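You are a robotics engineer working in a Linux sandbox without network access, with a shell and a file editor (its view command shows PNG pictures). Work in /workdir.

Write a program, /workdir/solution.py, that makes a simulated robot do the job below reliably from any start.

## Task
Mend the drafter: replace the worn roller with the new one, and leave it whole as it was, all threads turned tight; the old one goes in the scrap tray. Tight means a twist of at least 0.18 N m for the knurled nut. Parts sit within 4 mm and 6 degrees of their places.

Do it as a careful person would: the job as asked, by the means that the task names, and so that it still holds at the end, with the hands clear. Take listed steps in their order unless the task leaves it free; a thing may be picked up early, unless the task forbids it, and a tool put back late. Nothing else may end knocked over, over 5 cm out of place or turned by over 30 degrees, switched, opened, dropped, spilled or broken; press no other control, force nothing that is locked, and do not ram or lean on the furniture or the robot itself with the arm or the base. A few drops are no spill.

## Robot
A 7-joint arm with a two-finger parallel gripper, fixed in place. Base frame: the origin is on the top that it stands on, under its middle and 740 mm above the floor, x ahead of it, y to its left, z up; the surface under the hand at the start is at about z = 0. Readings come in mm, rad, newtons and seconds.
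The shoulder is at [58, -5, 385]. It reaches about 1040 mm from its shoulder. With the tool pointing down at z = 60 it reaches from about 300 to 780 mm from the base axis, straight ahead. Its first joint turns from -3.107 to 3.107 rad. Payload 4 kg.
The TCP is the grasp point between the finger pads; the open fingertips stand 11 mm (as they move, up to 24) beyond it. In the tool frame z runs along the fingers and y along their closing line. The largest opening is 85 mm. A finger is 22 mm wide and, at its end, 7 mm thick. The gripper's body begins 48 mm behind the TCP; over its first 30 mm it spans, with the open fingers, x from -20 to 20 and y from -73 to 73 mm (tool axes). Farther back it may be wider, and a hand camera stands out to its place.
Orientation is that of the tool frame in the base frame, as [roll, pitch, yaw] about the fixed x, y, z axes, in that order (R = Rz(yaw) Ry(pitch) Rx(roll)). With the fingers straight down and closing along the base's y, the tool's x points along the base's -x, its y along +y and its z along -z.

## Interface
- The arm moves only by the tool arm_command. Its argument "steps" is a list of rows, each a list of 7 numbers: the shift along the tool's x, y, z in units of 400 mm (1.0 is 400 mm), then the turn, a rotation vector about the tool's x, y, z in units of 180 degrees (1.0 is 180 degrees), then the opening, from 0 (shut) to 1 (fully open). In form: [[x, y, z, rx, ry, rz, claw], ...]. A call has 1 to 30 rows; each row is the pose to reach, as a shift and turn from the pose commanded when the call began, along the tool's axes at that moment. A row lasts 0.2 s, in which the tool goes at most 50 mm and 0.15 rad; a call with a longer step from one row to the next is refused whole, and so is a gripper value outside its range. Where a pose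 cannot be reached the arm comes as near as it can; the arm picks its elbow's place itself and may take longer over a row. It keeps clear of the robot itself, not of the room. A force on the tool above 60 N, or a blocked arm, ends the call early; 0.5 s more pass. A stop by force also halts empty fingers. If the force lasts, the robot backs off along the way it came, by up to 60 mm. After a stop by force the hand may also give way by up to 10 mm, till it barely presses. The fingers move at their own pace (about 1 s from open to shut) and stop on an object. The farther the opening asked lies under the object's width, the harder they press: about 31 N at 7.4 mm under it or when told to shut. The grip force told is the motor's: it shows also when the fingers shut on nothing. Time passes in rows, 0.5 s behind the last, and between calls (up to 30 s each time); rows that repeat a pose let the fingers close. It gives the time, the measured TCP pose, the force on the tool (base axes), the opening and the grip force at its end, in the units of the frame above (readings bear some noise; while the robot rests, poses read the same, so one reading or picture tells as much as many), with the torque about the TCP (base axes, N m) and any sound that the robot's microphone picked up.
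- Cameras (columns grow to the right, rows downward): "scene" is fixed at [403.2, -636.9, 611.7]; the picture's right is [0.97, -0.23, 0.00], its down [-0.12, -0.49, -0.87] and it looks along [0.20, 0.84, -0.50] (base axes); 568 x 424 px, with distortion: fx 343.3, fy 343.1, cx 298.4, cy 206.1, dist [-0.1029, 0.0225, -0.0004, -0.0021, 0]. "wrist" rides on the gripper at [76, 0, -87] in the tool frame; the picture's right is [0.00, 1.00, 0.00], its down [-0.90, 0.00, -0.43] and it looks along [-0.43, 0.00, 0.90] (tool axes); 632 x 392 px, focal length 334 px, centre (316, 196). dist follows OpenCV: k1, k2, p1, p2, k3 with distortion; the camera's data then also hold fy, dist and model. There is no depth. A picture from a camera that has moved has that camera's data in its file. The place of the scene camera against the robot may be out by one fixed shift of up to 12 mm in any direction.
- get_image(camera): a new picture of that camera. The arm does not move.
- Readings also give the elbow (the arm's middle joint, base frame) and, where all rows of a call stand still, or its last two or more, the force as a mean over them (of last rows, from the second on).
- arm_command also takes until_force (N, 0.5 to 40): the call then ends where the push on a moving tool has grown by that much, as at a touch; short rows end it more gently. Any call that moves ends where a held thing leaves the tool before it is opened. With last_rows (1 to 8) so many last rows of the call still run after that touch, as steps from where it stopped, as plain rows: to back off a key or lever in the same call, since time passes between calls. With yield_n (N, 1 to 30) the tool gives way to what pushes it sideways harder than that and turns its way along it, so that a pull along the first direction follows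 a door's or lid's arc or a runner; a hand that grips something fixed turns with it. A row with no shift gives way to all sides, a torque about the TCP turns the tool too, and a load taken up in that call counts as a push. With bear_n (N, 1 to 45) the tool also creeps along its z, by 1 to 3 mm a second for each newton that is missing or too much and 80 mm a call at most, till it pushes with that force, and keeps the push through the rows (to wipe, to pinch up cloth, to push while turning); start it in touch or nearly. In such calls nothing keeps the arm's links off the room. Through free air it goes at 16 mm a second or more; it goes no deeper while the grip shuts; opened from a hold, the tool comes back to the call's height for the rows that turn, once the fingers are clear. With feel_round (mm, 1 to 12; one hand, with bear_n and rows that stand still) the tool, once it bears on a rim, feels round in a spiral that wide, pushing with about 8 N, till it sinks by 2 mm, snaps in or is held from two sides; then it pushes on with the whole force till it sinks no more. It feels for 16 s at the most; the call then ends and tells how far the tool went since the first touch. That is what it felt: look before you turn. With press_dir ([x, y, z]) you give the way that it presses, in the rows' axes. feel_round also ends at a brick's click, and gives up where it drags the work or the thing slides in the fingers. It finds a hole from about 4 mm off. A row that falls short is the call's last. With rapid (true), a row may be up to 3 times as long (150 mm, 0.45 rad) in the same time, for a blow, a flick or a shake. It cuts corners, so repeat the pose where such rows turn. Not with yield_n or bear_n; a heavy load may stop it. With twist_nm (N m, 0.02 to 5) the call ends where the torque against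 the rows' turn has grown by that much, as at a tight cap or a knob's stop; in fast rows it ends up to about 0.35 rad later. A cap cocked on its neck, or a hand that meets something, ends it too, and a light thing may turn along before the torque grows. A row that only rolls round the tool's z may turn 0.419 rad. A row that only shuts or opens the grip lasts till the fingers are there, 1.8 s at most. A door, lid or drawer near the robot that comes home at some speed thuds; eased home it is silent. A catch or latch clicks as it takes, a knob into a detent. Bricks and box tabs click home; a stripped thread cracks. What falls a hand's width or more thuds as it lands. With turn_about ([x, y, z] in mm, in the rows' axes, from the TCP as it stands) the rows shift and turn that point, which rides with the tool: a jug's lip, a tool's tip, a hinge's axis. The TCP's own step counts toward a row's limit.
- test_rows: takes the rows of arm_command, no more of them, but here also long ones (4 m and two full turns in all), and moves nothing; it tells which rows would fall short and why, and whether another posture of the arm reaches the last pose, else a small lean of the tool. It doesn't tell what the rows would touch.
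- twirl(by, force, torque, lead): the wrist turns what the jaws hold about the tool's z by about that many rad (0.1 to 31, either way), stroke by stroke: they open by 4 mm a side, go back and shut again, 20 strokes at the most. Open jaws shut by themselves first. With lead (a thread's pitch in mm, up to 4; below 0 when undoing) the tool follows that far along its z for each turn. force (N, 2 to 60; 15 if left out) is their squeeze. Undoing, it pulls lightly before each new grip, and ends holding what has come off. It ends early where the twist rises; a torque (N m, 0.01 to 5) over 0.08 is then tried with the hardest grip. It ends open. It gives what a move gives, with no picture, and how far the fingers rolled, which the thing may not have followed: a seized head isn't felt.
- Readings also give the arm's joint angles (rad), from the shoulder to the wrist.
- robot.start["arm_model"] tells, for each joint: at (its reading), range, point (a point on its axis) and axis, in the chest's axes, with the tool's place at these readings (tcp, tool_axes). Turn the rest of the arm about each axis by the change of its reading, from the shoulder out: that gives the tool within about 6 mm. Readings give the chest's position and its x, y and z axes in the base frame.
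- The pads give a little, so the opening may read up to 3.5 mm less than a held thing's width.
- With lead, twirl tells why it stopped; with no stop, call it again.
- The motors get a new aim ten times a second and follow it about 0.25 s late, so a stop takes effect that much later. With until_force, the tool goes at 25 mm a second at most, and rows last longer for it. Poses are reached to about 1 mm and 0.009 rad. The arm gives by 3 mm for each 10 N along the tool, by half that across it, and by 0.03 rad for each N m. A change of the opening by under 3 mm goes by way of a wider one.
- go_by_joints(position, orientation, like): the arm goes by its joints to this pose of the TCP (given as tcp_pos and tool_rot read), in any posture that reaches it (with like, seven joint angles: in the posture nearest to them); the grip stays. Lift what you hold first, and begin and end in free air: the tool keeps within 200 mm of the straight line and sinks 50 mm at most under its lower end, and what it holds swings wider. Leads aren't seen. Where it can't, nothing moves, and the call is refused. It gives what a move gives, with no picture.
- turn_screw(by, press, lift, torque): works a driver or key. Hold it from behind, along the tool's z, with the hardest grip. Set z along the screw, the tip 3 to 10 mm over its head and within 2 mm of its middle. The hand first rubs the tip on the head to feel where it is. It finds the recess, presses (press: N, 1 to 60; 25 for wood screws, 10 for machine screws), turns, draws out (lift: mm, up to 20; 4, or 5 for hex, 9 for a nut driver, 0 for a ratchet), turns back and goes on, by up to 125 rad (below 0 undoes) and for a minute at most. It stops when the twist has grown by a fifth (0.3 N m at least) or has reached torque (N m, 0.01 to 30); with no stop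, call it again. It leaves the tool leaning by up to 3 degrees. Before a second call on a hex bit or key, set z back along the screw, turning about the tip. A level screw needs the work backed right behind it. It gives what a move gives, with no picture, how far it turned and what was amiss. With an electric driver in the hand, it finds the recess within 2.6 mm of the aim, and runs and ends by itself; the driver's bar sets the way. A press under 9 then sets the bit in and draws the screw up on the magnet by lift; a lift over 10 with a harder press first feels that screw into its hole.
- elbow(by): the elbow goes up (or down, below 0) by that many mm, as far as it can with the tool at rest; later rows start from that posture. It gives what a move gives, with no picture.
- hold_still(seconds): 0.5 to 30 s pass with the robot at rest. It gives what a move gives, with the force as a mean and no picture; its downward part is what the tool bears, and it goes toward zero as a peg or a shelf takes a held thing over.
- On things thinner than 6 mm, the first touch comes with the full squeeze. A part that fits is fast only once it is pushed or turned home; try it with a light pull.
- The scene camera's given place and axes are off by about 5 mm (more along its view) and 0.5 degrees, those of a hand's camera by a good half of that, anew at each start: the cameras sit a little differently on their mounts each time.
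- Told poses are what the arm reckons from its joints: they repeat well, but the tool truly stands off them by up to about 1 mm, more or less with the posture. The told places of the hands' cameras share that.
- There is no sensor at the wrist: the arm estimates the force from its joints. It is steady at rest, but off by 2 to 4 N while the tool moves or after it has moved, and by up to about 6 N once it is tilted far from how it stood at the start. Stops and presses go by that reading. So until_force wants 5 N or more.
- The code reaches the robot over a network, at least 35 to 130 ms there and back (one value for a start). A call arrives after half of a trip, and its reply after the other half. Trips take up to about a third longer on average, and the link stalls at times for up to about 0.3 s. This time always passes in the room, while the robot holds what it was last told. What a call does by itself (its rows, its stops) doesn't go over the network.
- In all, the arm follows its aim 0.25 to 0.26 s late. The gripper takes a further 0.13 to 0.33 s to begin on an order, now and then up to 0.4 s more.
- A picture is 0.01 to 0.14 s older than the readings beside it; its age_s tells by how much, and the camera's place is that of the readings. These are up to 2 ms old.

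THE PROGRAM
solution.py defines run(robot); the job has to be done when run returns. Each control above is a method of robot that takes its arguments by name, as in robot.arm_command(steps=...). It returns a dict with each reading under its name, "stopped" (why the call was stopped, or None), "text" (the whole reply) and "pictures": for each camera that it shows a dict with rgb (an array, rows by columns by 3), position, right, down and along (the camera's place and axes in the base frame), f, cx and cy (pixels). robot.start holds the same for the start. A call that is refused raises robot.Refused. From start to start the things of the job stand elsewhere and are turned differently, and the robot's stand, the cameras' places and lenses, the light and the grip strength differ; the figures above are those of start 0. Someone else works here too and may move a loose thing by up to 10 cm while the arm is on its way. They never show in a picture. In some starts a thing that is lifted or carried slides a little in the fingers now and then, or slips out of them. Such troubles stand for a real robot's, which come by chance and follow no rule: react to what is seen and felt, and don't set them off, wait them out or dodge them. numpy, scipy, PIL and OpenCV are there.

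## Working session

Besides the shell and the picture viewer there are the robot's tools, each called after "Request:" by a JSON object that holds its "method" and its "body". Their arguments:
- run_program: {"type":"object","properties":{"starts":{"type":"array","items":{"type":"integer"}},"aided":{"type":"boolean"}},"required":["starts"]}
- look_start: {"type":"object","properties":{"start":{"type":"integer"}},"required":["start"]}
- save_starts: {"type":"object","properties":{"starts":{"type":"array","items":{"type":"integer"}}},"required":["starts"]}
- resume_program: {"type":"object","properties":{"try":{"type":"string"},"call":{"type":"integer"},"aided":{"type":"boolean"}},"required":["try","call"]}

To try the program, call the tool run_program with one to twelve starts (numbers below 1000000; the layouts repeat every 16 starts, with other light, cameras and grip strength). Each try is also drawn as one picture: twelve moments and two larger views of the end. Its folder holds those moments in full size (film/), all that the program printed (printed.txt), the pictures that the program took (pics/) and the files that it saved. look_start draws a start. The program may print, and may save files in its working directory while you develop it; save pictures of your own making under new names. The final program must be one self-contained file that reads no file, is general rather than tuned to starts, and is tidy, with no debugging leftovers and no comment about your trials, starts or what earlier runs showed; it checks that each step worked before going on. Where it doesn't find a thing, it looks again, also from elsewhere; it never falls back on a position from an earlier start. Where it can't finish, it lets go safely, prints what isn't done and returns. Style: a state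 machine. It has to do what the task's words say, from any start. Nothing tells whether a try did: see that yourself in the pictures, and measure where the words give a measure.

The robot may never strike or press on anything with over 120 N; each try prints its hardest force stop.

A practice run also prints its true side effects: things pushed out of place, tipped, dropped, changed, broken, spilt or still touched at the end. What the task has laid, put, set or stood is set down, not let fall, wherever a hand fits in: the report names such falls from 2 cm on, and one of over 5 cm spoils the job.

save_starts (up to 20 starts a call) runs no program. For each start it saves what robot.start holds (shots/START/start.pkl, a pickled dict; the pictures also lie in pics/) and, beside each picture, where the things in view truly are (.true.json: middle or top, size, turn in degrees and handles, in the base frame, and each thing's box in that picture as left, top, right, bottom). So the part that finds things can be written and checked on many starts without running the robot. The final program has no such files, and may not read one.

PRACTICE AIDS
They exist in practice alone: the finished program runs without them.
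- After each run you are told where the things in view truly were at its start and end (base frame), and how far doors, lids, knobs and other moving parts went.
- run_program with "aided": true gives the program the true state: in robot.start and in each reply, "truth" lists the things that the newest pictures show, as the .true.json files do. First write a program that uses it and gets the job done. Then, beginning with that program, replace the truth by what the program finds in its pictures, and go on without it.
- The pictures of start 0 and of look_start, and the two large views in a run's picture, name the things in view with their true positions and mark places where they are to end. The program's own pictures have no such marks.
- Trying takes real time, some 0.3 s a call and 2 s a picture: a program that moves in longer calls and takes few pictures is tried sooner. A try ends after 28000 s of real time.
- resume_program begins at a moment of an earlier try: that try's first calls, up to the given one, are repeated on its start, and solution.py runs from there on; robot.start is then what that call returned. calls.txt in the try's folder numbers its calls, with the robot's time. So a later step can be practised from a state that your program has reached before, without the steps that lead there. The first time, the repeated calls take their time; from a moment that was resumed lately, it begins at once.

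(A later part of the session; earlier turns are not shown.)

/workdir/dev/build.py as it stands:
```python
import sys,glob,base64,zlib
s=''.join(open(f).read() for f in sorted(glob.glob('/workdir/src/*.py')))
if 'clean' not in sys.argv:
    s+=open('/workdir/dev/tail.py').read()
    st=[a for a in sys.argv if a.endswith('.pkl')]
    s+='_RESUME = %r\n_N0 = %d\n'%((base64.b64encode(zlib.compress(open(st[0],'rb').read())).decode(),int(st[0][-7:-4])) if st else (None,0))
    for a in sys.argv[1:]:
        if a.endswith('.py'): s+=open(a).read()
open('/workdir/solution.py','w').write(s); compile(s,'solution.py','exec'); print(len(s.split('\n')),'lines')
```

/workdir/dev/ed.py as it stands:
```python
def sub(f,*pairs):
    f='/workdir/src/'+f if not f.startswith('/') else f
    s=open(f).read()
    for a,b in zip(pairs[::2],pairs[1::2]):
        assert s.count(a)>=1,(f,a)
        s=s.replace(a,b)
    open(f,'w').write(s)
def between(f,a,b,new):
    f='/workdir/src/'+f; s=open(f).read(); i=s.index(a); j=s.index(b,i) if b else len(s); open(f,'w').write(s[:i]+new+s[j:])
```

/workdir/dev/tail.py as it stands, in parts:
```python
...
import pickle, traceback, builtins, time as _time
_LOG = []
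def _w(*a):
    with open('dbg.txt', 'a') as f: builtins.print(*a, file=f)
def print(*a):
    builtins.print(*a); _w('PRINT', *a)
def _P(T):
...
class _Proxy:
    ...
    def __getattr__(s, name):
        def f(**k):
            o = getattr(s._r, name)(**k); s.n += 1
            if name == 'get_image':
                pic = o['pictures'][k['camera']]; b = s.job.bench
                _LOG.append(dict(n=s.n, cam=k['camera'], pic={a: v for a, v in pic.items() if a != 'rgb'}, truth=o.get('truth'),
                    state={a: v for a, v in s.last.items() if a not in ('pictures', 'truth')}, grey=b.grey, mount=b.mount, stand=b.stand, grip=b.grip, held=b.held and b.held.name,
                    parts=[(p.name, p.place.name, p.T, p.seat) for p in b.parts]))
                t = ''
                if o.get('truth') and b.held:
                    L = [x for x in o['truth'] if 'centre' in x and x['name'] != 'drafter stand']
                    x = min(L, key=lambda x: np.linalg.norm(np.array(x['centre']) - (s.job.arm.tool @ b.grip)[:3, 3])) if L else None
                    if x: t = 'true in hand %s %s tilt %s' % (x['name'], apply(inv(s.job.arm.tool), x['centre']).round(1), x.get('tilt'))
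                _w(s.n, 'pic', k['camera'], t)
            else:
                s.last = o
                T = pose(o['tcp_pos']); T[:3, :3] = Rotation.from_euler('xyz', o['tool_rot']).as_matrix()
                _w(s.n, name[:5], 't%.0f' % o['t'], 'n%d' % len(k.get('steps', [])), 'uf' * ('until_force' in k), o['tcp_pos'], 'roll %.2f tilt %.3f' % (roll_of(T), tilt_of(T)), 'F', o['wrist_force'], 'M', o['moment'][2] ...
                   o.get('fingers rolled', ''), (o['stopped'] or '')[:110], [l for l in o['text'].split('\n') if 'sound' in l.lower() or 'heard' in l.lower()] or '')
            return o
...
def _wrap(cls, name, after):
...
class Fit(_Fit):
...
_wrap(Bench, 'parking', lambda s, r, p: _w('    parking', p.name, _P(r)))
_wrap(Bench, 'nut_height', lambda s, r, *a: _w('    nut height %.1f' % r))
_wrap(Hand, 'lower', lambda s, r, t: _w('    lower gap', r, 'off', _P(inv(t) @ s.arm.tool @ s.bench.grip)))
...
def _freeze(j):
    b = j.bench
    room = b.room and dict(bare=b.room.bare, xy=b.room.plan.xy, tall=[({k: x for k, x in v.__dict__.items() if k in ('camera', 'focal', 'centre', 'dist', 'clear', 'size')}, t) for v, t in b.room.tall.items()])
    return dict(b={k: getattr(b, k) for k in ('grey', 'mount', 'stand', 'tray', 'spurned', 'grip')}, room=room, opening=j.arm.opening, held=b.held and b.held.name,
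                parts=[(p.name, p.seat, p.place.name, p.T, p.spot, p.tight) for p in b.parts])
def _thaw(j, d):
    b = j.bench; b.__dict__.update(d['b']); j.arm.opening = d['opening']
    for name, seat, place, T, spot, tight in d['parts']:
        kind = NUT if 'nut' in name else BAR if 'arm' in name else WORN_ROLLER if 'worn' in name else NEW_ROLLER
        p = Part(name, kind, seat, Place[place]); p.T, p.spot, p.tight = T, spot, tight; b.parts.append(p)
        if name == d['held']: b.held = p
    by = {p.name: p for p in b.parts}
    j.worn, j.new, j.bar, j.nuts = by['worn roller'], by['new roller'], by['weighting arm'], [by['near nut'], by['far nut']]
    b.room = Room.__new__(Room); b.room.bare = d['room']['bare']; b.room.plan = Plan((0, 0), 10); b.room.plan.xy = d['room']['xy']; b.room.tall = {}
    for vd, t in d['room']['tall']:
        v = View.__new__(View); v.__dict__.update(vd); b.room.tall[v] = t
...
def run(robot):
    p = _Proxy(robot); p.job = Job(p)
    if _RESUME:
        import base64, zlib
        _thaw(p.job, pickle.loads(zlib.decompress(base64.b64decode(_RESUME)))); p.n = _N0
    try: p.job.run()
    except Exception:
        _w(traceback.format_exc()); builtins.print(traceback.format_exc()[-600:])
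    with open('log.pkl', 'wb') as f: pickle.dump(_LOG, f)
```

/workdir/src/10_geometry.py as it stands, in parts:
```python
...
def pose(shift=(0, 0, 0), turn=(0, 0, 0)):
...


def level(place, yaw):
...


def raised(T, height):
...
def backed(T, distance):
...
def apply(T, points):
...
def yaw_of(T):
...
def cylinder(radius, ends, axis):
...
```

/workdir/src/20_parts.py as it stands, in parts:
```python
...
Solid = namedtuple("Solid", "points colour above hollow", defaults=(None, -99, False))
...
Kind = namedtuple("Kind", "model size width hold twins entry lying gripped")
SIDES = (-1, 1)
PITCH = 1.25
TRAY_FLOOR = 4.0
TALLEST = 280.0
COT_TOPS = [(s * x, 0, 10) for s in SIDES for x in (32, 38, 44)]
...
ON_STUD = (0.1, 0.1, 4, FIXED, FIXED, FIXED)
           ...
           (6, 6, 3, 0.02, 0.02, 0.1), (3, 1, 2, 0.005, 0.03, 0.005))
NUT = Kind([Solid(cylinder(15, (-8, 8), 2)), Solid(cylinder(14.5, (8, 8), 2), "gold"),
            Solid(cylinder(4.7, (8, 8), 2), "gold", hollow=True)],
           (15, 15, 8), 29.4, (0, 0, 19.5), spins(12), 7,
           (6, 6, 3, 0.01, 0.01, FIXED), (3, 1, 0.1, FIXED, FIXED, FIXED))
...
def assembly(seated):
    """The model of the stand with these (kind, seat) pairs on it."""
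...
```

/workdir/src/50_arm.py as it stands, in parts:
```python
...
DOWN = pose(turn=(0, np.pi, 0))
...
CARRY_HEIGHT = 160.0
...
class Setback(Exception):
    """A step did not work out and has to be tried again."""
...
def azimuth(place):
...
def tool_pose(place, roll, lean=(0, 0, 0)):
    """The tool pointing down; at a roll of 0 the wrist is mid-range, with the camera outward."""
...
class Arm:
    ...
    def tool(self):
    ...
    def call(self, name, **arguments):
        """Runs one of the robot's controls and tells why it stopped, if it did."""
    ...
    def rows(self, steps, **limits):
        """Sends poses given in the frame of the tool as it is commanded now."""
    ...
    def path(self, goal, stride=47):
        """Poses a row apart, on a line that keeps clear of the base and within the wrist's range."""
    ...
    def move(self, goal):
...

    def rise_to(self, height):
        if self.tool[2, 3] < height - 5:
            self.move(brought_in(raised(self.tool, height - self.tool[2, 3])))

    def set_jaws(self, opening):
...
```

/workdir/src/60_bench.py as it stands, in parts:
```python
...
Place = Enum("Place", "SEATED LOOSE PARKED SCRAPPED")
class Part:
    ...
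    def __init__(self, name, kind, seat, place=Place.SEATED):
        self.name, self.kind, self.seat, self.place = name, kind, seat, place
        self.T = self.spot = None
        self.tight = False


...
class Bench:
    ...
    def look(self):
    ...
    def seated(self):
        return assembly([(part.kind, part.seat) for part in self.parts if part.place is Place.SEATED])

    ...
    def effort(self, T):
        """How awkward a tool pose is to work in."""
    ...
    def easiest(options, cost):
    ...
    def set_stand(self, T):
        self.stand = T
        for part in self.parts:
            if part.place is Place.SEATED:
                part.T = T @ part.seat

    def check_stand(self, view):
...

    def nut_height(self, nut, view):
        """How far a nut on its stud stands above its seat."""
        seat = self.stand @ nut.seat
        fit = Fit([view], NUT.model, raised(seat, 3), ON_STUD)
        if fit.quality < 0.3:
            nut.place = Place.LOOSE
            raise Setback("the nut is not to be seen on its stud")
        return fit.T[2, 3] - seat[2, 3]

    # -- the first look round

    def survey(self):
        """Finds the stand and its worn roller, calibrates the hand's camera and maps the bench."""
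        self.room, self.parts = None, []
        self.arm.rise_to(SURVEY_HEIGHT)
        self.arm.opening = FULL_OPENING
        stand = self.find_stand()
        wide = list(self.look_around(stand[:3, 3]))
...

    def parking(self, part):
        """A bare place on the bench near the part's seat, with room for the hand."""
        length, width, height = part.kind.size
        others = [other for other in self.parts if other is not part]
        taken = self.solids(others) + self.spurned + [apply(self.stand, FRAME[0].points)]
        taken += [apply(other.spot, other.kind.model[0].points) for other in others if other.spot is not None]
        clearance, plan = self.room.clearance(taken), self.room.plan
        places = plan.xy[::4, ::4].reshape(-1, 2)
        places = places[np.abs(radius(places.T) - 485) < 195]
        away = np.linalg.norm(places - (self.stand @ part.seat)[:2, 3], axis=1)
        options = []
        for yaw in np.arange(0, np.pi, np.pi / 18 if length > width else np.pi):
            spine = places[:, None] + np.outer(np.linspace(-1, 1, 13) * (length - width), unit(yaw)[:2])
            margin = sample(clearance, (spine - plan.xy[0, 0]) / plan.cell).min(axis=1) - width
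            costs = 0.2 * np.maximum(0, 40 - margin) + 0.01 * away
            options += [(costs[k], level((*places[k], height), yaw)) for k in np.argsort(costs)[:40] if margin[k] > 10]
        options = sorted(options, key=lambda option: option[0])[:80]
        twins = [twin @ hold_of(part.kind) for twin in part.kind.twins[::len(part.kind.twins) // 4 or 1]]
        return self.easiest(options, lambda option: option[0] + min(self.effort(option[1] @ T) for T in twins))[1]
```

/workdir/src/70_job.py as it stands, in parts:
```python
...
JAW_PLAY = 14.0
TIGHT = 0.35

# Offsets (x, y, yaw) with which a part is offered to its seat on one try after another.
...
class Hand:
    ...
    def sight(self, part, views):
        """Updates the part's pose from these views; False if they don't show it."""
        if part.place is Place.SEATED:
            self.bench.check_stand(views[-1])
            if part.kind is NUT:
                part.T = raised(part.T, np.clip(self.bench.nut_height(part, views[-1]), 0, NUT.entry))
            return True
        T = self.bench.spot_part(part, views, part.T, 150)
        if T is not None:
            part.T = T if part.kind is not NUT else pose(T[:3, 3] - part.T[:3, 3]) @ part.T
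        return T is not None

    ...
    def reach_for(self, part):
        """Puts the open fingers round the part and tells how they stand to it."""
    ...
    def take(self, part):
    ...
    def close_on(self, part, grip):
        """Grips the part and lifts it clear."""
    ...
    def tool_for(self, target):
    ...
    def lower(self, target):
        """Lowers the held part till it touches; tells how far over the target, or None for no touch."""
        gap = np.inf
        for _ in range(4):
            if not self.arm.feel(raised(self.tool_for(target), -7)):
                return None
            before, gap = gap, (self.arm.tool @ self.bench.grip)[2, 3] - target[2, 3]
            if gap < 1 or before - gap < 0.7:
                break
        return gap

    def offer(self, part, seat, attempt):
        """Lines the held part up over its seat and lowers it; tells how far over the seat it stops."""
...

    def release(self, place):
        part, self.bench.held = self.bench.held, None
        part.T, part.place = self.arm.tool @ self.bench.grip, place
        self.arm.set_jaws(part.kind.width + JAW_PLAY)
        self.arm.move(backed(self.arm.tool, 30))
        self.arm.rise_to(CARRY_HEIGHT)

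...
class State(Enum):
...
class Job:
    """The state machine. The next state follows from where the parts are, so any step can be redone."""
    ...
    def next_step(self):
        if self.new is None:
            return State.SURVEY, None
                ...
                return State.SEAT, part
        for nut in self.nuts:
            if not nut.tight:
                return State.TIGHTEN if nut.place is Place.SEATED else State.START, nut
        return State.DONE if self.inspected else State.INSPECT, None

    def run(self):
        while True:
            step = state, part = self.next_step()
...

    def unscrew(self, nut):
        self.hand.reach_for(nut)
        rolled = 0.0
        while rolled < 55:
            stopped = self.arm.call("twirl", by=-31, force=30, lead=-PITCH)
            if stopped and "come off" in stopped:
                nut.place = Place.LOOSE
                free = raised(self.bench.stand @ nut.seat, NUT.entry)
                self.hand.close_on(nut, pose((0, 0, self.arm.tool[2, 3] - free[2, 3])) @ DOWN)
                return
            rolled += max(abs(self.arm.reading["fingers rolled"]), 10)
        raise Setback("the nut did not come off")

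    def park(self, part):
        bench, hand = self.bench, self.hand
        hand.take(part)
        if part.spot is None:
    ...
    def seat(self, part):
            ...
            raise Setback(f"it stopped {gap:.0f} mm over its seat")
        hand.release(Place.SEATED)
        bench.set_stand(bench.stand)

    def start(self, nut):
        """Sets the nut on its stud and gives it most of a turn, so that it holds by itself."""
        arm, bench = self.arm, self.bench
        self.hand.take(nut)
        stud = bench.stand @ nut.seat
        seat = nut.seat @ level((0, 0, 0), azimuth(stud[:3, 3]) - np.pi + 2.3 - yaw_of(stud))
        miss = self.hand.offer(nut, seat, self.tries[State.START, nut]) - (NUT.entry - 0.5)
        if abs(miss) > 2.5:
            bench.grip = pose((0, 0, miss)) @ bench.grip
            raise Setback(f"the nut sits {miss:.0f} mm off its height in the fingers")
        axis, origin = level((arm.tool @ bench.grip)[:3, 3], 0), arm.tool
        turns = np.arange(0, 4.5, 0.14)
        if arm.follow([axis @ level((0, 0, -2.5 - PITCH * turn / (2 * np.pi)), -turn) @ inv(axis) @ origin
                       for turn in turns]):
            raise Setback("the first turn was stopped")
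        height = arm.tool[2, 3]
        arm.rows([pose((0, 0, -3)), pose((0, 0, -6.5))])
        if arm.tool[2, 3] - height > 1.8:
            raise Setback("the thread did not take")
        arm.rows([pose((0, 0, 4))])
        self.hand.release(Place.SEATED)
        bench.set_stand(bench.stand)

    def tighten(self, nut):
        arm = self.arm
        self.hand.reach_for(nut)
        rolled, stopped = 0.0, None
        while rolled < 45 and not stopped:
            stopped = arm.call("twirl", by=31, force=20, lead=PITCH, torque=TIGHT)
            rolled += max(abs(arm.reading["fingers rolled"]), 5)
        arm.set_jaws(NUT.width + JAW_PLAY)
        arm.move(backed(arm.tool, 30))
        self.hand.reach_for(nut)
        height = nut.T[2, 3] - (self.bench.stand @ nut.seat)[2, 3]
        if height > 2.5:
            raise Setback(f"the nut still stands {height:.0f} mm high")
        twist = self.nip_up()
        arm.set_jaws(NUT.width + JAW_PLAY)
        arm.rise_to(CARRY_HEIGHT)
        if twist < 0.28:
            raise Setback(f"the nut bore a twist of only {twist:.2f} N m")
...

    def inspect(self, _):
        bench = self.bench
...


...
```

View /workdir/pics/nutshape.png

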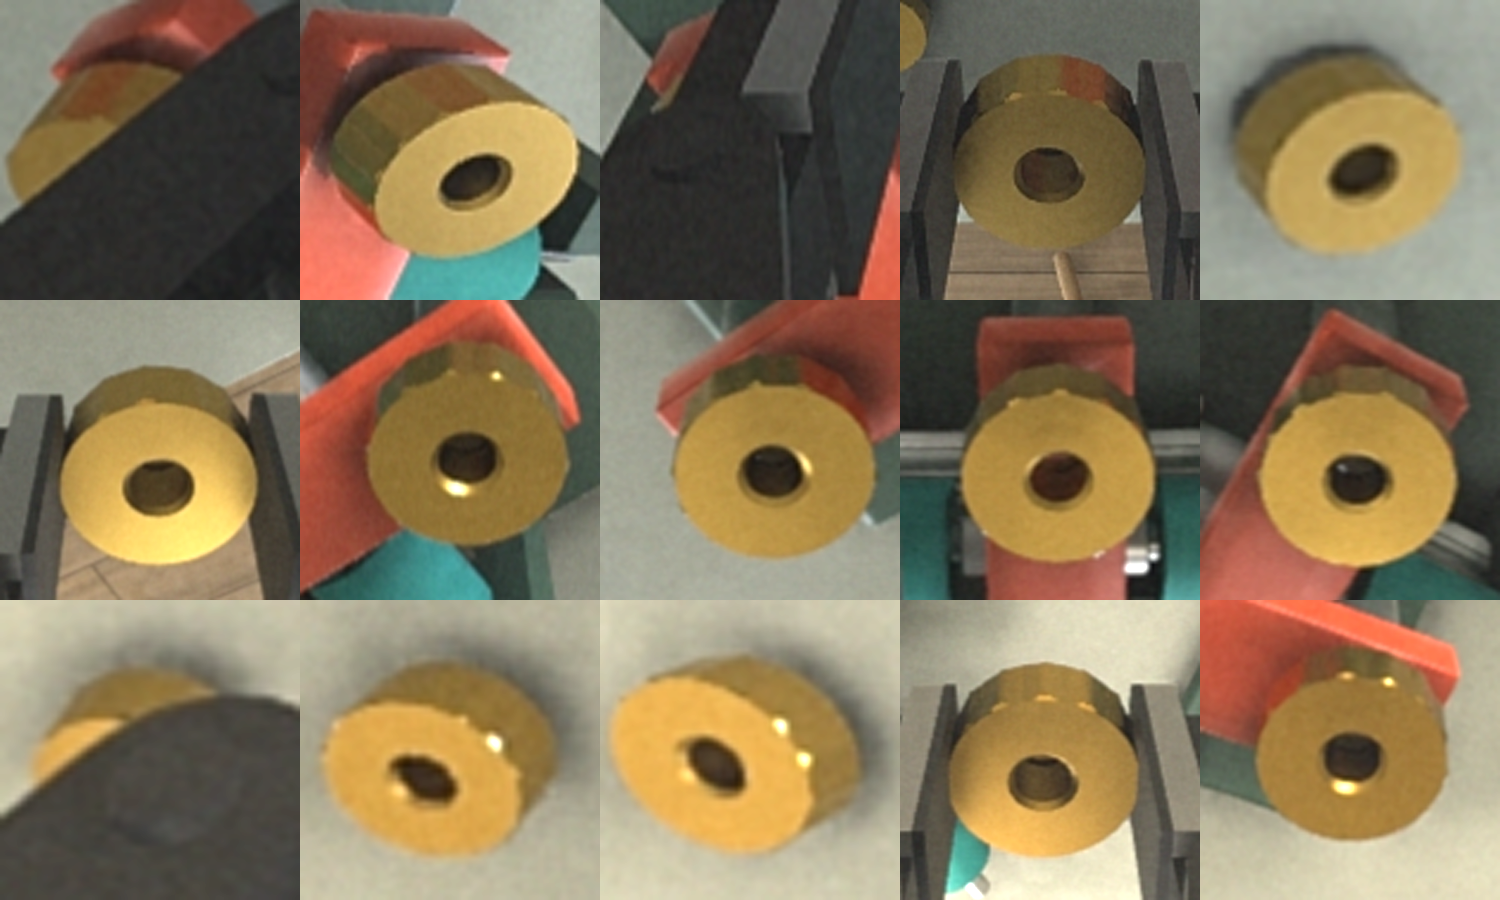

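```bash
cd /workdir && cp -r src src_v1 && python3 - <<'E'
import sys; sys.path.insert(0,'dev')
from ed import *
sub('20_parts.py','''NUT = Kind([Solid(cylinder(15, (-8, 8), 2)), Solid(cylinder(14.5, (8, 8), 2), "gold"),
            Solid(cylinder(4.7, (8, 8), 2), "gold", hollow=True)],''','''NUT = Kind([Solid(cylinder(15, (-4, 8), 2)), Solid(cylinder(14.5, (8, 8), 2), "gold"),
            Solid(cylinder(4.7, (8, 8), 2), "gold", hollow=True)],''',
'PITCH = 1.25\n','PITCH = 1.25\nTHREAD = 6.0\n')
sub('50_arm.py','''    def rise_to(self, height):''','''    def spin(self, angle, pull=0.0, pace=0.41, **limits):
        """Draws the tool back by `pull`, then rolls it, anticlockwise from above; tells why it stopped."""
        turns = np.linspace(0, -angle, int(np.ceil(abs(angle) / pace)) + 1)
        return self.rows([pose((0, 0, -pull), (0, 0, turn)) for turn in [*turns, -angle]], **limits)

    def rise_to(self, height):''')
sub('60_bench.py','''        self.T = self.spot = None
        self.tight = False
''','''        self.T = self.spot = None
        self.lift, self.tight = 0.0, False
''',
'''assembly([(part.kind, part.seat) for part in self.parts if part.place is Place.SEATED])''',
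'''assembly([(part.kind, raised(part.seat, part.lift))
                         for part in self.parts if part.place is Place.SEATED])''',
'''                part.T = T @ part.seat
''','''                part.T = T @ raised(part.seat, part.lift)
''')
between('60_bench.py','    def nut_height','    # -- the first look','''    def check_nut(self, nut, view):
        """Updates how far a nut on its stud stands above its seat."""
        seat = self.stand @ nut.seat
        fit = Fit([view], NUT.model, raised(seat, THREAD / 2), ON_STUD)
        if fit.quality < 0.3:
            nut.place = Place.LOOSE
            raise Setback("the nut is not to be seen on its stud")
        self.set_lift(nut, fit.T[2, 3] - seat[2, 3])

    def set_lift(self, nut, lift):
        nut.lift = float(np.clip(lift, 0, THREAD))
        self.set_stand(self.stand)

''')
sub('70_job.py','''                part.T = raised(part.T, np.clip(self.bench.nut_height(part, views[-1]), 0, NUT.entry))
''','''                self.bench.check_nut(part, views[-1])
''','raised(self.tool_for(target), -7)','raised(self.tool_for(target), -10)',
'TIGHT = 0.35\n','TIGHT = 0.27\nSTROKE = 2.85\nSTROKE_LEAD = PITCH * STROKE / (2 * np.pi)\nPULL = 4.0\n',
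'''        part.T, part.place = self.arm.tool @ self.bench.grip, place
''','''        part.T, part.place = self.arm.tool @ self.bench.grip, place
        self.bench.set_stand(self.bench.stand)
''','''        hand.release(Place.SEATED)
        bench.set_stand(bench.stand)

    def start''','''        hand.release(Place.SEATED)

    def start''',
'''        for nut in self.nuts:
            if not nut.tight:
                return State.TIGHTEN if nut.place is Place.SEATED else State.START, nut
''','''        for nut in self.nuts:
            if nut.place is not Place.SEATED:
                return State.START, nut
        for nut in self.nuts:
            if not nut.tight:
                return State.TIGHTEN, nut
''',
'''    def release(self, place):''','''    def stroke_middle(self, nut):
        """The roll about which the hand has most room to turn a nut."""
        place = apply(self.bench.stand @ nut.seat, NUT.hold)
        sweep = np.linspace(-STROKE / 2, STROKE / 2, 9)
        return self.bench.easiest(np.arange(-1.2, 1.3, 0.2), lambda middle: sum(
            self.bench.effort(tool_pose(place, middle + turn)) for turn in sweep))

    def regrip(self, nut, roll):
        """Opens the fingers round a nut on its stud, goes back to this roll and grips it again."""
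        arm = self.arm
        if arm.opening == 0:
            arm.set_jaws(NUT.width + JAW_PLAY)
        back = roll - arm.roll
        for part in np.full(2, back / 2) if abs(back) > 3 else [back]:
            if arm.spin(part):
                raise Setback("the open fingers ran into something")
        arm.move(tool_pose(apply(nut.T, NUT.hold), roll))
        arm.set_jaws(0)
        if abs(arm.width - NUT.width) > 3.5:
            raise Setback(f"the fingers missed the {nut.name}")

    def comes_off(self, angle):
        """Turns the gripped nut under a light pull and tells whether it came up with the hand."""
        height = self.arm.tool[2, 3]
        self.arm.spin(angle, PULL)
        return self.arm.tool[2, 3] - height > 0.55 * PULL

    def release(self, place):''')
between('70_job.py','    def unscrew','    def park','''    def unscrew(self, nut):
        arm, bench, hand = self.arm, self.bench, self.hand
        hand.reach_for(nut)
        first = hand.stroke_middle(nut) - STROKE / 2
        for _ in range(16):
            hand.regrip(nut, first)
            grip = pose((0, 0, arm.tool[2, 3] - (bench.stand @ nut.seat)[2, 3] - THREAD)) @ DOWN
            if nut.lift < THREAD / 2:
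                arm.spin(STROKE)
            elif hand.comes_off(STROKE):
                hand.close_on(nut, grip)
                return
            bench.set_lift(nut, nut.lift + STROKE_LEAD)
        raise Setback("the nut did not come off")

''')
between('70_job.py','    def start(self','    def inspect','''    def start(self, nut):
        """Sets the nut on its stud and gives it half a turn, so that it holds by itself."""
        arm, bench, hand = self.arm, self.bench, self.hand
        hand.take(nut)
        stud = bench.stand @ nut.seat
        yaw = azimuth(stud[:3, 3]) - np.pi + hand.stroke_middle(nut) + STROKE / 2
        miss = hand.offer(nut, nut.seat @ level((0, 0, 0), yaw - yaw_of(stud)), self.tries[State.START, nut]) - THREAD
        if abs(miss) > 3:
            bench.grip = pose((0, 0, miss)) @ bench.grip
            raise Setback(f"the nut sits {miss:.0f} mm off its height in the fingers")
        arm.spin(-STROKE, -2.0, 0.2)
        arm.rows([backed(np.eye(4), 1.5)])
        if hand.comes_off(0.0):
            raise Setback("the thread did not take")
        arm.rows([backed(np.eye(4), -PULL)])
        nut.lift = THREAD - STROKE_LEAD
        hand.release(Place.SEATED)

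    def tighten(self, nut):
        arm, bench, hand = self.arm, self.bench, self.hand
        hand.reach_for(nut)
        first = hand.stroke_middle(nut) + STROKE / 2
        for _ in range(16):
            hand.regrip(nut, first)
            slack = self.twist()
            if arm.spin(-STROKE, -1.0, 0.41 if nut.lift > 2 * STROKE_LEAD else 0.11, twist_nm=0.3):
                twist = self.twist(0.04) - slack
                if twist > TIGHT:
                    break
            bench.set_lift(nut, nut.lift - STROKE_LEAD * (first - arm.roll) / STROKE)
        else:
            raise Setback("the nut does not get tight")
        arm.set_jaws(NUT.width + JAW_PLAY)
        arm.move(backed(arm.tool, 30))
        bench.check_nut(nut, bench.look())
        arm.rise_to(CARRY_HEIGHT)
        if nut.lift > 1.5:
            raise Setback(f"the nut is stuck {nut.lift:.0f} mm over its seat")
        print(f"The {nut.name} bore a twist of {twist:.2f} N m.")
        nut.tight = True

    def twist(self, step=0.0):
        """The mean twist at the wrist while it goes on clockwise in small steps."""
        twists = []
        for _ in range(6 if step else 1):
            self.arm.spin(-step)
            twists.append(self.arm.reading["moment"][2])
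        return np.mean(twists)

''')
sub('/workdir/dev/tail.py',"_wrap(Bench, 'nut_height', lambda s, r, *a: _w('    nut height %.1f' % r))","_wrap(Bench, 'check_nut', lambda s, r, n, v: _w('    nut height %.1f' % n.lift))",
"                s.last = o\n","                s.last = o\n                if o['t'] - s.start['t'] > _TMAX or _SET[0] > _SMAX: raise KeyboardInterrupt\n",
"    builtins.print(*a); _w('PRINT', *a)","    builtins.print(*a); _w('PRINT', *a); _SET[0] += 'Setback' in str(a[0])",
"_LOG = []\n","_LOG = []; _SET = [0]; _TMAX = 1300; _SMAX = 7\n",
"    except Exception:\n","    except KeyboardInterrupt:\n        print('DEV ABORT')\n    except Exception:\n",
"p.T, p.spot, p.tight) for p in b.parts])","p.T, p.spot, p.tight, p.lift) for p in b.parts])",
"for name, seat, place, T, spot, tight in d['parts']:","for name, seat, place, T, spot, tight, lift in d['parts']:",
"p.T, p.spot, p.tight = T, spot, tight;","p.T, p.spot, p.tight, p.lift = T, spot, tight, lift;")
E
cat > dev/x_noise.py <<'E'

_old_tighten = Job.tighten
def _tighten(self, nut):
    _old_tighten(self, nut)
    if nut is self.nuts[1]:
        for k in range(8): self.arm.call('hold_still', seconds=0.5)
        for k in range(4): self.arm.call('hold_still', seconds=3)
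        for k in range(6): self.arm.spin(0.0)
Job.tighten = _tighten
E
python3 dev/build.py dev/x_noise.py; grep -n "lift" src/*.py | head -30
```

```text
1379 lines
src/60_bench.py:14:        self.lift, self.tight = 0.0, False
src/60_bench.py:49:        return assembly([(part.kind, raised(part.seat, part.lift))
src/60_bench.py:165:                part.T = T @ raised(part.seat, part.lift)
src/60_bench.py:191:        self.set_lift(nut, fit.T[2, 3] - seat[2, 3])
src/60_bench.py:193:    def set_lift(self, nut, lift):
src/60_bench.py:194:        nut.lift = float(np.clip(lift, 0, THREAD))
src/70_job.py:88:        """Grips the part and lifts it clear."""
src/70_job.py:289:            if nut.lift < THREAD / 2:
src/70_job.py:294:            bench.set_lift(nut, nut.lift + STROKE_LEAD)
src/70_job.py:360:        nut.lift = THREAD - STROKE_LEAD
src/70_job.py:370:            if arm.spin(-STROKE, -1.0, 0.41 if nut.lift > 2 * STROKE_LEAD else 0.11, twist_nm=0.3):
src/70_job.py:374:            bench.set_lift(nut, nut.lift - STROKE_LEAD * (first - arm.roll) / STROKE)
src/70_job.py:381:        if nut.lift > 1.5:
src/70_job.py:382:            raise Setback(f"the nut is stuck {nut.lift:.0f} mm over its seat")
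```

```bash
cd /workdir && python3 - <<'E'
import sys; sys.path.insert(0,'dev')
from ed import *
sub('70_job.py','arm.spin(-STROKE, -2.0, 0.2)','arm.spin(-STROKE, -2.0, 0.14, turn_about=bench.grip[:3, 3].tolist())')
E
python3 dev/build.py dev/x_noise.py
```

```text
1379 lines
```

Request:
{"method": "run_program", "body": {"starts": [0,5,13,28,1,2], "aided": true}}

```text
start 0: the program ran to its end; ended at 917 s after 503 calls; force stops 0; side effects: none; picture: runs/016_start0/film.png
truly, at the start (base frame, mm): drafter stand middle [533.0, 159.0, 49.0], turned 48.0 degrees; roller middle [499.0, 122.0, 62.0], turned 48.0 degrees; roller middle [149.0, 231.0, 14.0], turned -13.0 degrees; roller middle [566.0, 196.0, 62.0], turned 48.0 degrees; weighting arm middle [533.0, 159.0, 80.0], turned 48.0 degrees; knurled nut middle [470.0, 89.0, 98.0], turned 48.0 degrees; knurled nut middle [596.0, 229.0, 98.0], turned 48.0 degrees; worn roller middle [533.0, 159.0, 62.0], turned 48.0 degrees; draft scrap top [766.0, 129.0, 4.0], turned -8.0 degrees; spare roller board middle [282.0, 145.0, 17.0], turned 9.0 degrees; drafter leaflet middle [527.0, 444.0, 133.0], turned -2.0 degrees
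truly, at the end (base frame, mm): drafter stand middle [533.0, 159.0, 49.0], turned 48.0 degrees; roller middle [499.0, 121.0, 62.0], turned 48.0 degrees; roller middle [533.0, 158.0, 62.0], turned -132.0 degrees; roller middle [566.0, 196.0, 62.0], turned 48.0 degrees; weighting arm middle [534.0, 159.0, 80.0], turned 48.0 degrees; knurled nut middle [470.0, 89.0, 98.0], turned -161.0 degrees; knurled nut middle [596.0, 229.0, 98.0], turned 142.0 degrees; worn roller middle [752.0, 131.0, 18.0], turned 172.0 degrees; draft scrap top [766.0, 129.0, 4.0], turned -8.0 degrees; spare roller board middle [282.0, 145.0, 17.0], turned 9.0 degrees; drafter leaflet middle [527.0, 444.0, 133.0], turned -2.0 degrees
The near nut bore a twist of 0.36 N m.
The far nut bore a twist of 0.47 N m.
Done: the new roller is in, both nuts are tight and the worn roller is in the tray.

start 5: the program ran to its end; ended at 909 s after 494 calls; force stops 0; side effects: none; picture: runs/016_start5/film.png
truly, at the start (base frame, mm): drafter stand middle [120.0, 553.0, 49.0], turned 60.0 degrees; roller middle [96.0, 509.0, 62.0], turned 60.0 degrees; roller middle [51.0, 309.0, 23.0], turned -117.0 degrees; roller middle [145.0, 596.0, 62.0], turned 60.0 degrees; weighting arm middle [120.0, 553.0, 80.0], turned 60.0 degrees; knurled nut middle [74.0, 471.0, 98.0], turned 60.0 degrees; knurled nut middle [167.0, 634.0, 98.0], turned 60.0 degrees; worn roller middle [120.0, 553.0, 62.0], turned 60.0 degrees; draft scrap top [68.0, 831.0, 4.0], turned 111.0 degrees; drafter leaflet middle [-245.0, 534.0, 133.0], turned 91.0 degrees; spare roller board middle [19.0, 328.0, 17.0], turned 103.0 degrees
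truly, at the end (base frame, mm): drafter stand middle [120.0, 553.0, 49.0], turned 60.0 degrees; roller middle [96.0, 509.0, 62.0], turned 60.0 degrees; roller middle [120.0, 552.0, 62.0], turned -120.0 degrees; roller middle [145.0, 596.0, 62.0], turned 60.0 degrees; weighting arm middle [121.0, 553.0, 80.0], turned 61.0 degrees; knurled nut middle [74.0, 471.0, 98.0], turned -127.0 degrees; knurled nut middle [167.0, 634.0, 98.0], turned -86.0 degrees; worn roller middle [80.0, 812.0, 18.0], turned -69.0 degrees; draft scrap top [68.0, 831.0, 4.0], turned 111.0 degrees; spare roller board middle [19.0, 328.0, 17.0], turned 103.0 degrees
The near nut bore a twist of 0.44 N m.
The far nut bore a twist of 0.36 N m.
Done: the new roller is in, both nuts are tight and the worn roller is in the tray.

start 13: the program ran to its end; ended at 912 s after 521 calls; force stops 0; side effects: none; picture: runs/016_start13/film.png
truly, at the start (base frame, mm): drafter stand middle [590.0, -14.0, 49.0], turned -20.0 degrees; roller middle [543.0, 3.0, 62.0], turned -20.0 degrees; roller middle [359.0, -46.0, 20.0], turned 27.0 degrees; roller middle [637.0, -31.0, 62.0], turned -20.0 degrees; weighting arm middle [590.0, -14.0, 80.0], turned -20.0 degrees; knurled nut middle [502.0, 18.0, 98.0], turned -20.0 degrees; knurled nut middle [679.0, -45.0, 98.0], turned -20.0 degrees; worn roller middle [590.0, -14.0, 62.0], turned -20.0 degrees; draft scrap top [846.0, 28.0, 4.0], turned 0.0 degrees
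truly, at the end (base frame, mm): drafter stand middle [590.0, -14.0, 49.0], turned -20.0 degrees; roller middle [543.0, 3.0, 62.0], turned -20.0 degrees; roller middle [590.0, -14.0, 62.0], turned -20.0 degrees; roller middle [637.0, -31.0, 62.0], turned -20.0 degrees; weighting arm middle [591.0, -14.0, 80.0], turned -19.0 degrees; knurled nut middle [502.0, 18.0, 98.0], turned 147.0 degrees; knurled nut middle [679.0, -45.0, 98.0], turned -163.0 degrees; worn roller middle [829.0, 25.0, 18.0], turned 0.0 degrees; draft scrap top [846.0, 28.0, 4.0], turned 0.0 degrees; drafter leaflet middle [562.0, 306.0, 133.0], turned 7.0 degrees
Setback (fit the new roller): something is in the way of the fingers at the new roller
The near nut bore a twist of 0.39 N m.
The far nut bore a twist of 0.28 N m.
Done: the new roller is in, both nuts are tight and the worn roller is in the tray.

start 28: the program ran to its end; ended at 423 s after 257 calls; force stops 3, the hardest at 60 N; side effects: draft roller is still touched; picture: runs/016_start28/film.png
truly, at the start (base frame, mm): drafter stand middle [550.0, 111.0, 49.0], turned -4.0 degrees; roller middle [500.0, 114.0, 62.0], turned -4.0 degrees; roller middle [310.0, 49.0, 23.0], turned 99.0 degrees; roller middle [599.0, 107.0, 62.0], turned -4.0 degrees; weighting arm middle [550.0, 111.0, 80.0], turned -4.0 degrees; knurled nut middle [456.0, 117.0, 98.0], turned -4.0 degrees; knurled nut middle [643.0, 104.0, 98.0], turned -4.0 degrees; worn roller middle [550.0, 111.0, 62.0], turned -4.0 degrees; draft scrap top [822.0, 124.0, 4.0], turned -2.0 degrees; spare roller board middle [307.0, 133.0, 17.0], turned -16.0 degrees
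truly, at the end (base frame, mm): drafter stand middle [550.0, 111.0, 49.0], turned -4.0 degrees; roller middle [500.0, 114.0, 62.0], turned -4.0 degrees; roller middle [310.0, 49.0, 23.0], turned 99.0 degrees; roller middle [600.0, 110.0, 62.0], turned 176.0 degrees; weighting arm middle [550.0, 111.0, 80.0], turned -4.0 degrees; knurled nut middle [423.0, -88.0, 8.0], turned 107.0 degrees; knurled nut middle [712.0, -3.0, 8.0], turned 147.0 degrees; worn roller middle [550.0, 108.0, 62.0], turned -4.0 degrees; draft scrap top [822.0, 124.0, 4.0], turned -2.0 degrees; scrap tray middle [822.0, 124.0, 16.0], turned -2.0 degrees; spare roller board middle [307.0, 133.0, 17.0], turned -16.0 degrees; drafter leaflet middle [552.0, 404.0, 133.0], turned 9.0 degrees
Setback (set aside the weighting arm): a move ended early: stopped in row 2: the held thing left the tool; the commanded pose is now the measured one
Setback (set aside the weighting arm): a move ended early: out of reach
Setback: a move ended early: out of reach
Setback (set aside the weighting arm): something is in the way of the fingers at the weighting arm
Setback (set aside the weighting arm): a move ended early: stopped in row 3: the force on the tool passed its limit at 60 N (the readings are from after the stop); the commanded pose is now the measured one
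Setback (set aside the weighting arm): a move ended early: stopped in row 3: the force on the tool passed its limit at 60 N (the readings are from after the stop); the commanded pose is now the measured one
Setback (set aside the weighting arm): a move ended early: stopped in row 3: the force on the tool passed its limit at 60 N (the readings are from after the stop); the commanded pose is now the measured one
Setback (set aside the weighting arm): something is in the way of the fingers at the weighting arm
DEV ABORT

start 1: the program ran to its end; ended at 888 s after 524 calls; force stops 0; side effects: none; picture: runs/016_start1/film.png
truly, at the start (base frame, mm): drafter stand middle [464.0, -47.0, 49.0], turned -27.0 degrees; roller middle [420.0, -24.0, 62.0], turned -27.0 degrees; roller middle [171.0, -248.0, 14.0], turned -119.0 degrees; roller middle [509.0, -70.0, 62.0], turned -27.0 degrees; weighting arm middle [464.0, -47.0, 80.0], turned -27.0 degrees; knurled nut middle [381.0, -4.0, 98.0], turned -27.0 degrees; knurled nut middle [548.0, -91.0, 98.0], turned -27.0 degrees; worn roller middle [464.0, -47.0, 62.0], turned -27.0 degrees; draft scrap top [731.0, -68.0, 4.0], turned -5.0 degrees; drafter leaflet middle [475.0, 243.0, 133.0], turned 5.0 degrees
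truly, at the end (base frame, mm): drafter stand middle [464.0, -48.0, 49.0], turned -27.0 degrees; roller middle [420.0, -25.0, 62.0], turned -27.0 degrees; roller middle [464.0, -48.0, 62.0], turned -27.0 degrees; roller middle [509.0, -70.0, 62.0], turned -27.0 degrees; weighting arm middle [465.0, -48.0, 80.0], turned -27.0 degrees; knurled nut middle [381.0, -4.0, 98.0], turned 55.0 degrees; knurled nut middle [548.0, -91.0, 98.0], turned -153.0 degrees; worn roller middle [719.0, -66.0, 18.0], turned -5.0 degrees; draft scrap top [731.0, -68.0, 4.0], turned -5.0 degrees; drafter leaflet middle [475.0, 243.0, 133.0], turned 5.0 degrees; spare roller board middle [212.0, -67.0, 17.0], turned -6.0 degrees
Setback (scrap the worn roller): the tray keeps moving
The near nut bore a twist of 0.33 N m.
The far nut bore a twist of 0.38 N m.
Done: the new roller is in, both nuts are tight and the worn roller is in the tray.

start 2: the program ran to its end; ended at 935 s after 510 calls; force stops 0; side effects: none; picture: runs/016_start2/film.png
truly, at the start (base frame, mm): drafter stand middle [348.0, 465.0, 49.0], turned -18.0 degrees; roller middle [300.0, 481.0, 62.0], turned -18.0 degrees; roller middle [129.0, 428.0, 14.0], turned -144.0 degrees; roller middle [395.0, 450.0, 62.0], turned -18.0 degrees; weighting arm middle [348.0, 465.0, 80.0], turned -18.0 degrees; knurled nut middle [258.0, 494.0, 98.0], turned -18.0 degrees; knurled nut middle [437.0, 437.0, 98.0], turned -18.0 degrees; worn roller middle [348.0, 465.0, 62.0], turned -18.0 degrees; draft scrap top [446.0, 692.0, 4.0], turned 47.0 degrees; spare roller board middle [86.0, 322.0, 17.0], turned 38.0 degrees; drafter leaflet middle [87.0, 738.0, 133.0], turned 31.0 degrees
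truly, at the end (base frame, mm): drafter stand middle [348.0, 466.0, 49.0], turned -18.0 degrees; roller middle [300.0, 481.0, 62.0], turned -18.0 degrees; roller middle [348.0, 465.0, 62.0], turned 163.0 degrees; roller middle [395.0, 450.0, 62.0], turned -18.0 degrees; weighting arm middle [348.0, 466.0, 80.0], turned -18.0 degrees; knurled nut middle [258.0, 494.0, 98.0], turned -129.0 degrees; knurled nut middle [437.0, 437.0, 98.0], turned 78.0 degrees; worn roller middle [424.0, 686.0, 18.0], turned 48.0 degrees; draft scrap top [446.0, 692.0, 4.0], turned 47.0 degrees
The near nut bore a twist of 0.50 N m.
The far nut bore a twist of 0.56 N m.
Done: the new roller is in, both nuts are tight and the worn roller is in the tray.
```

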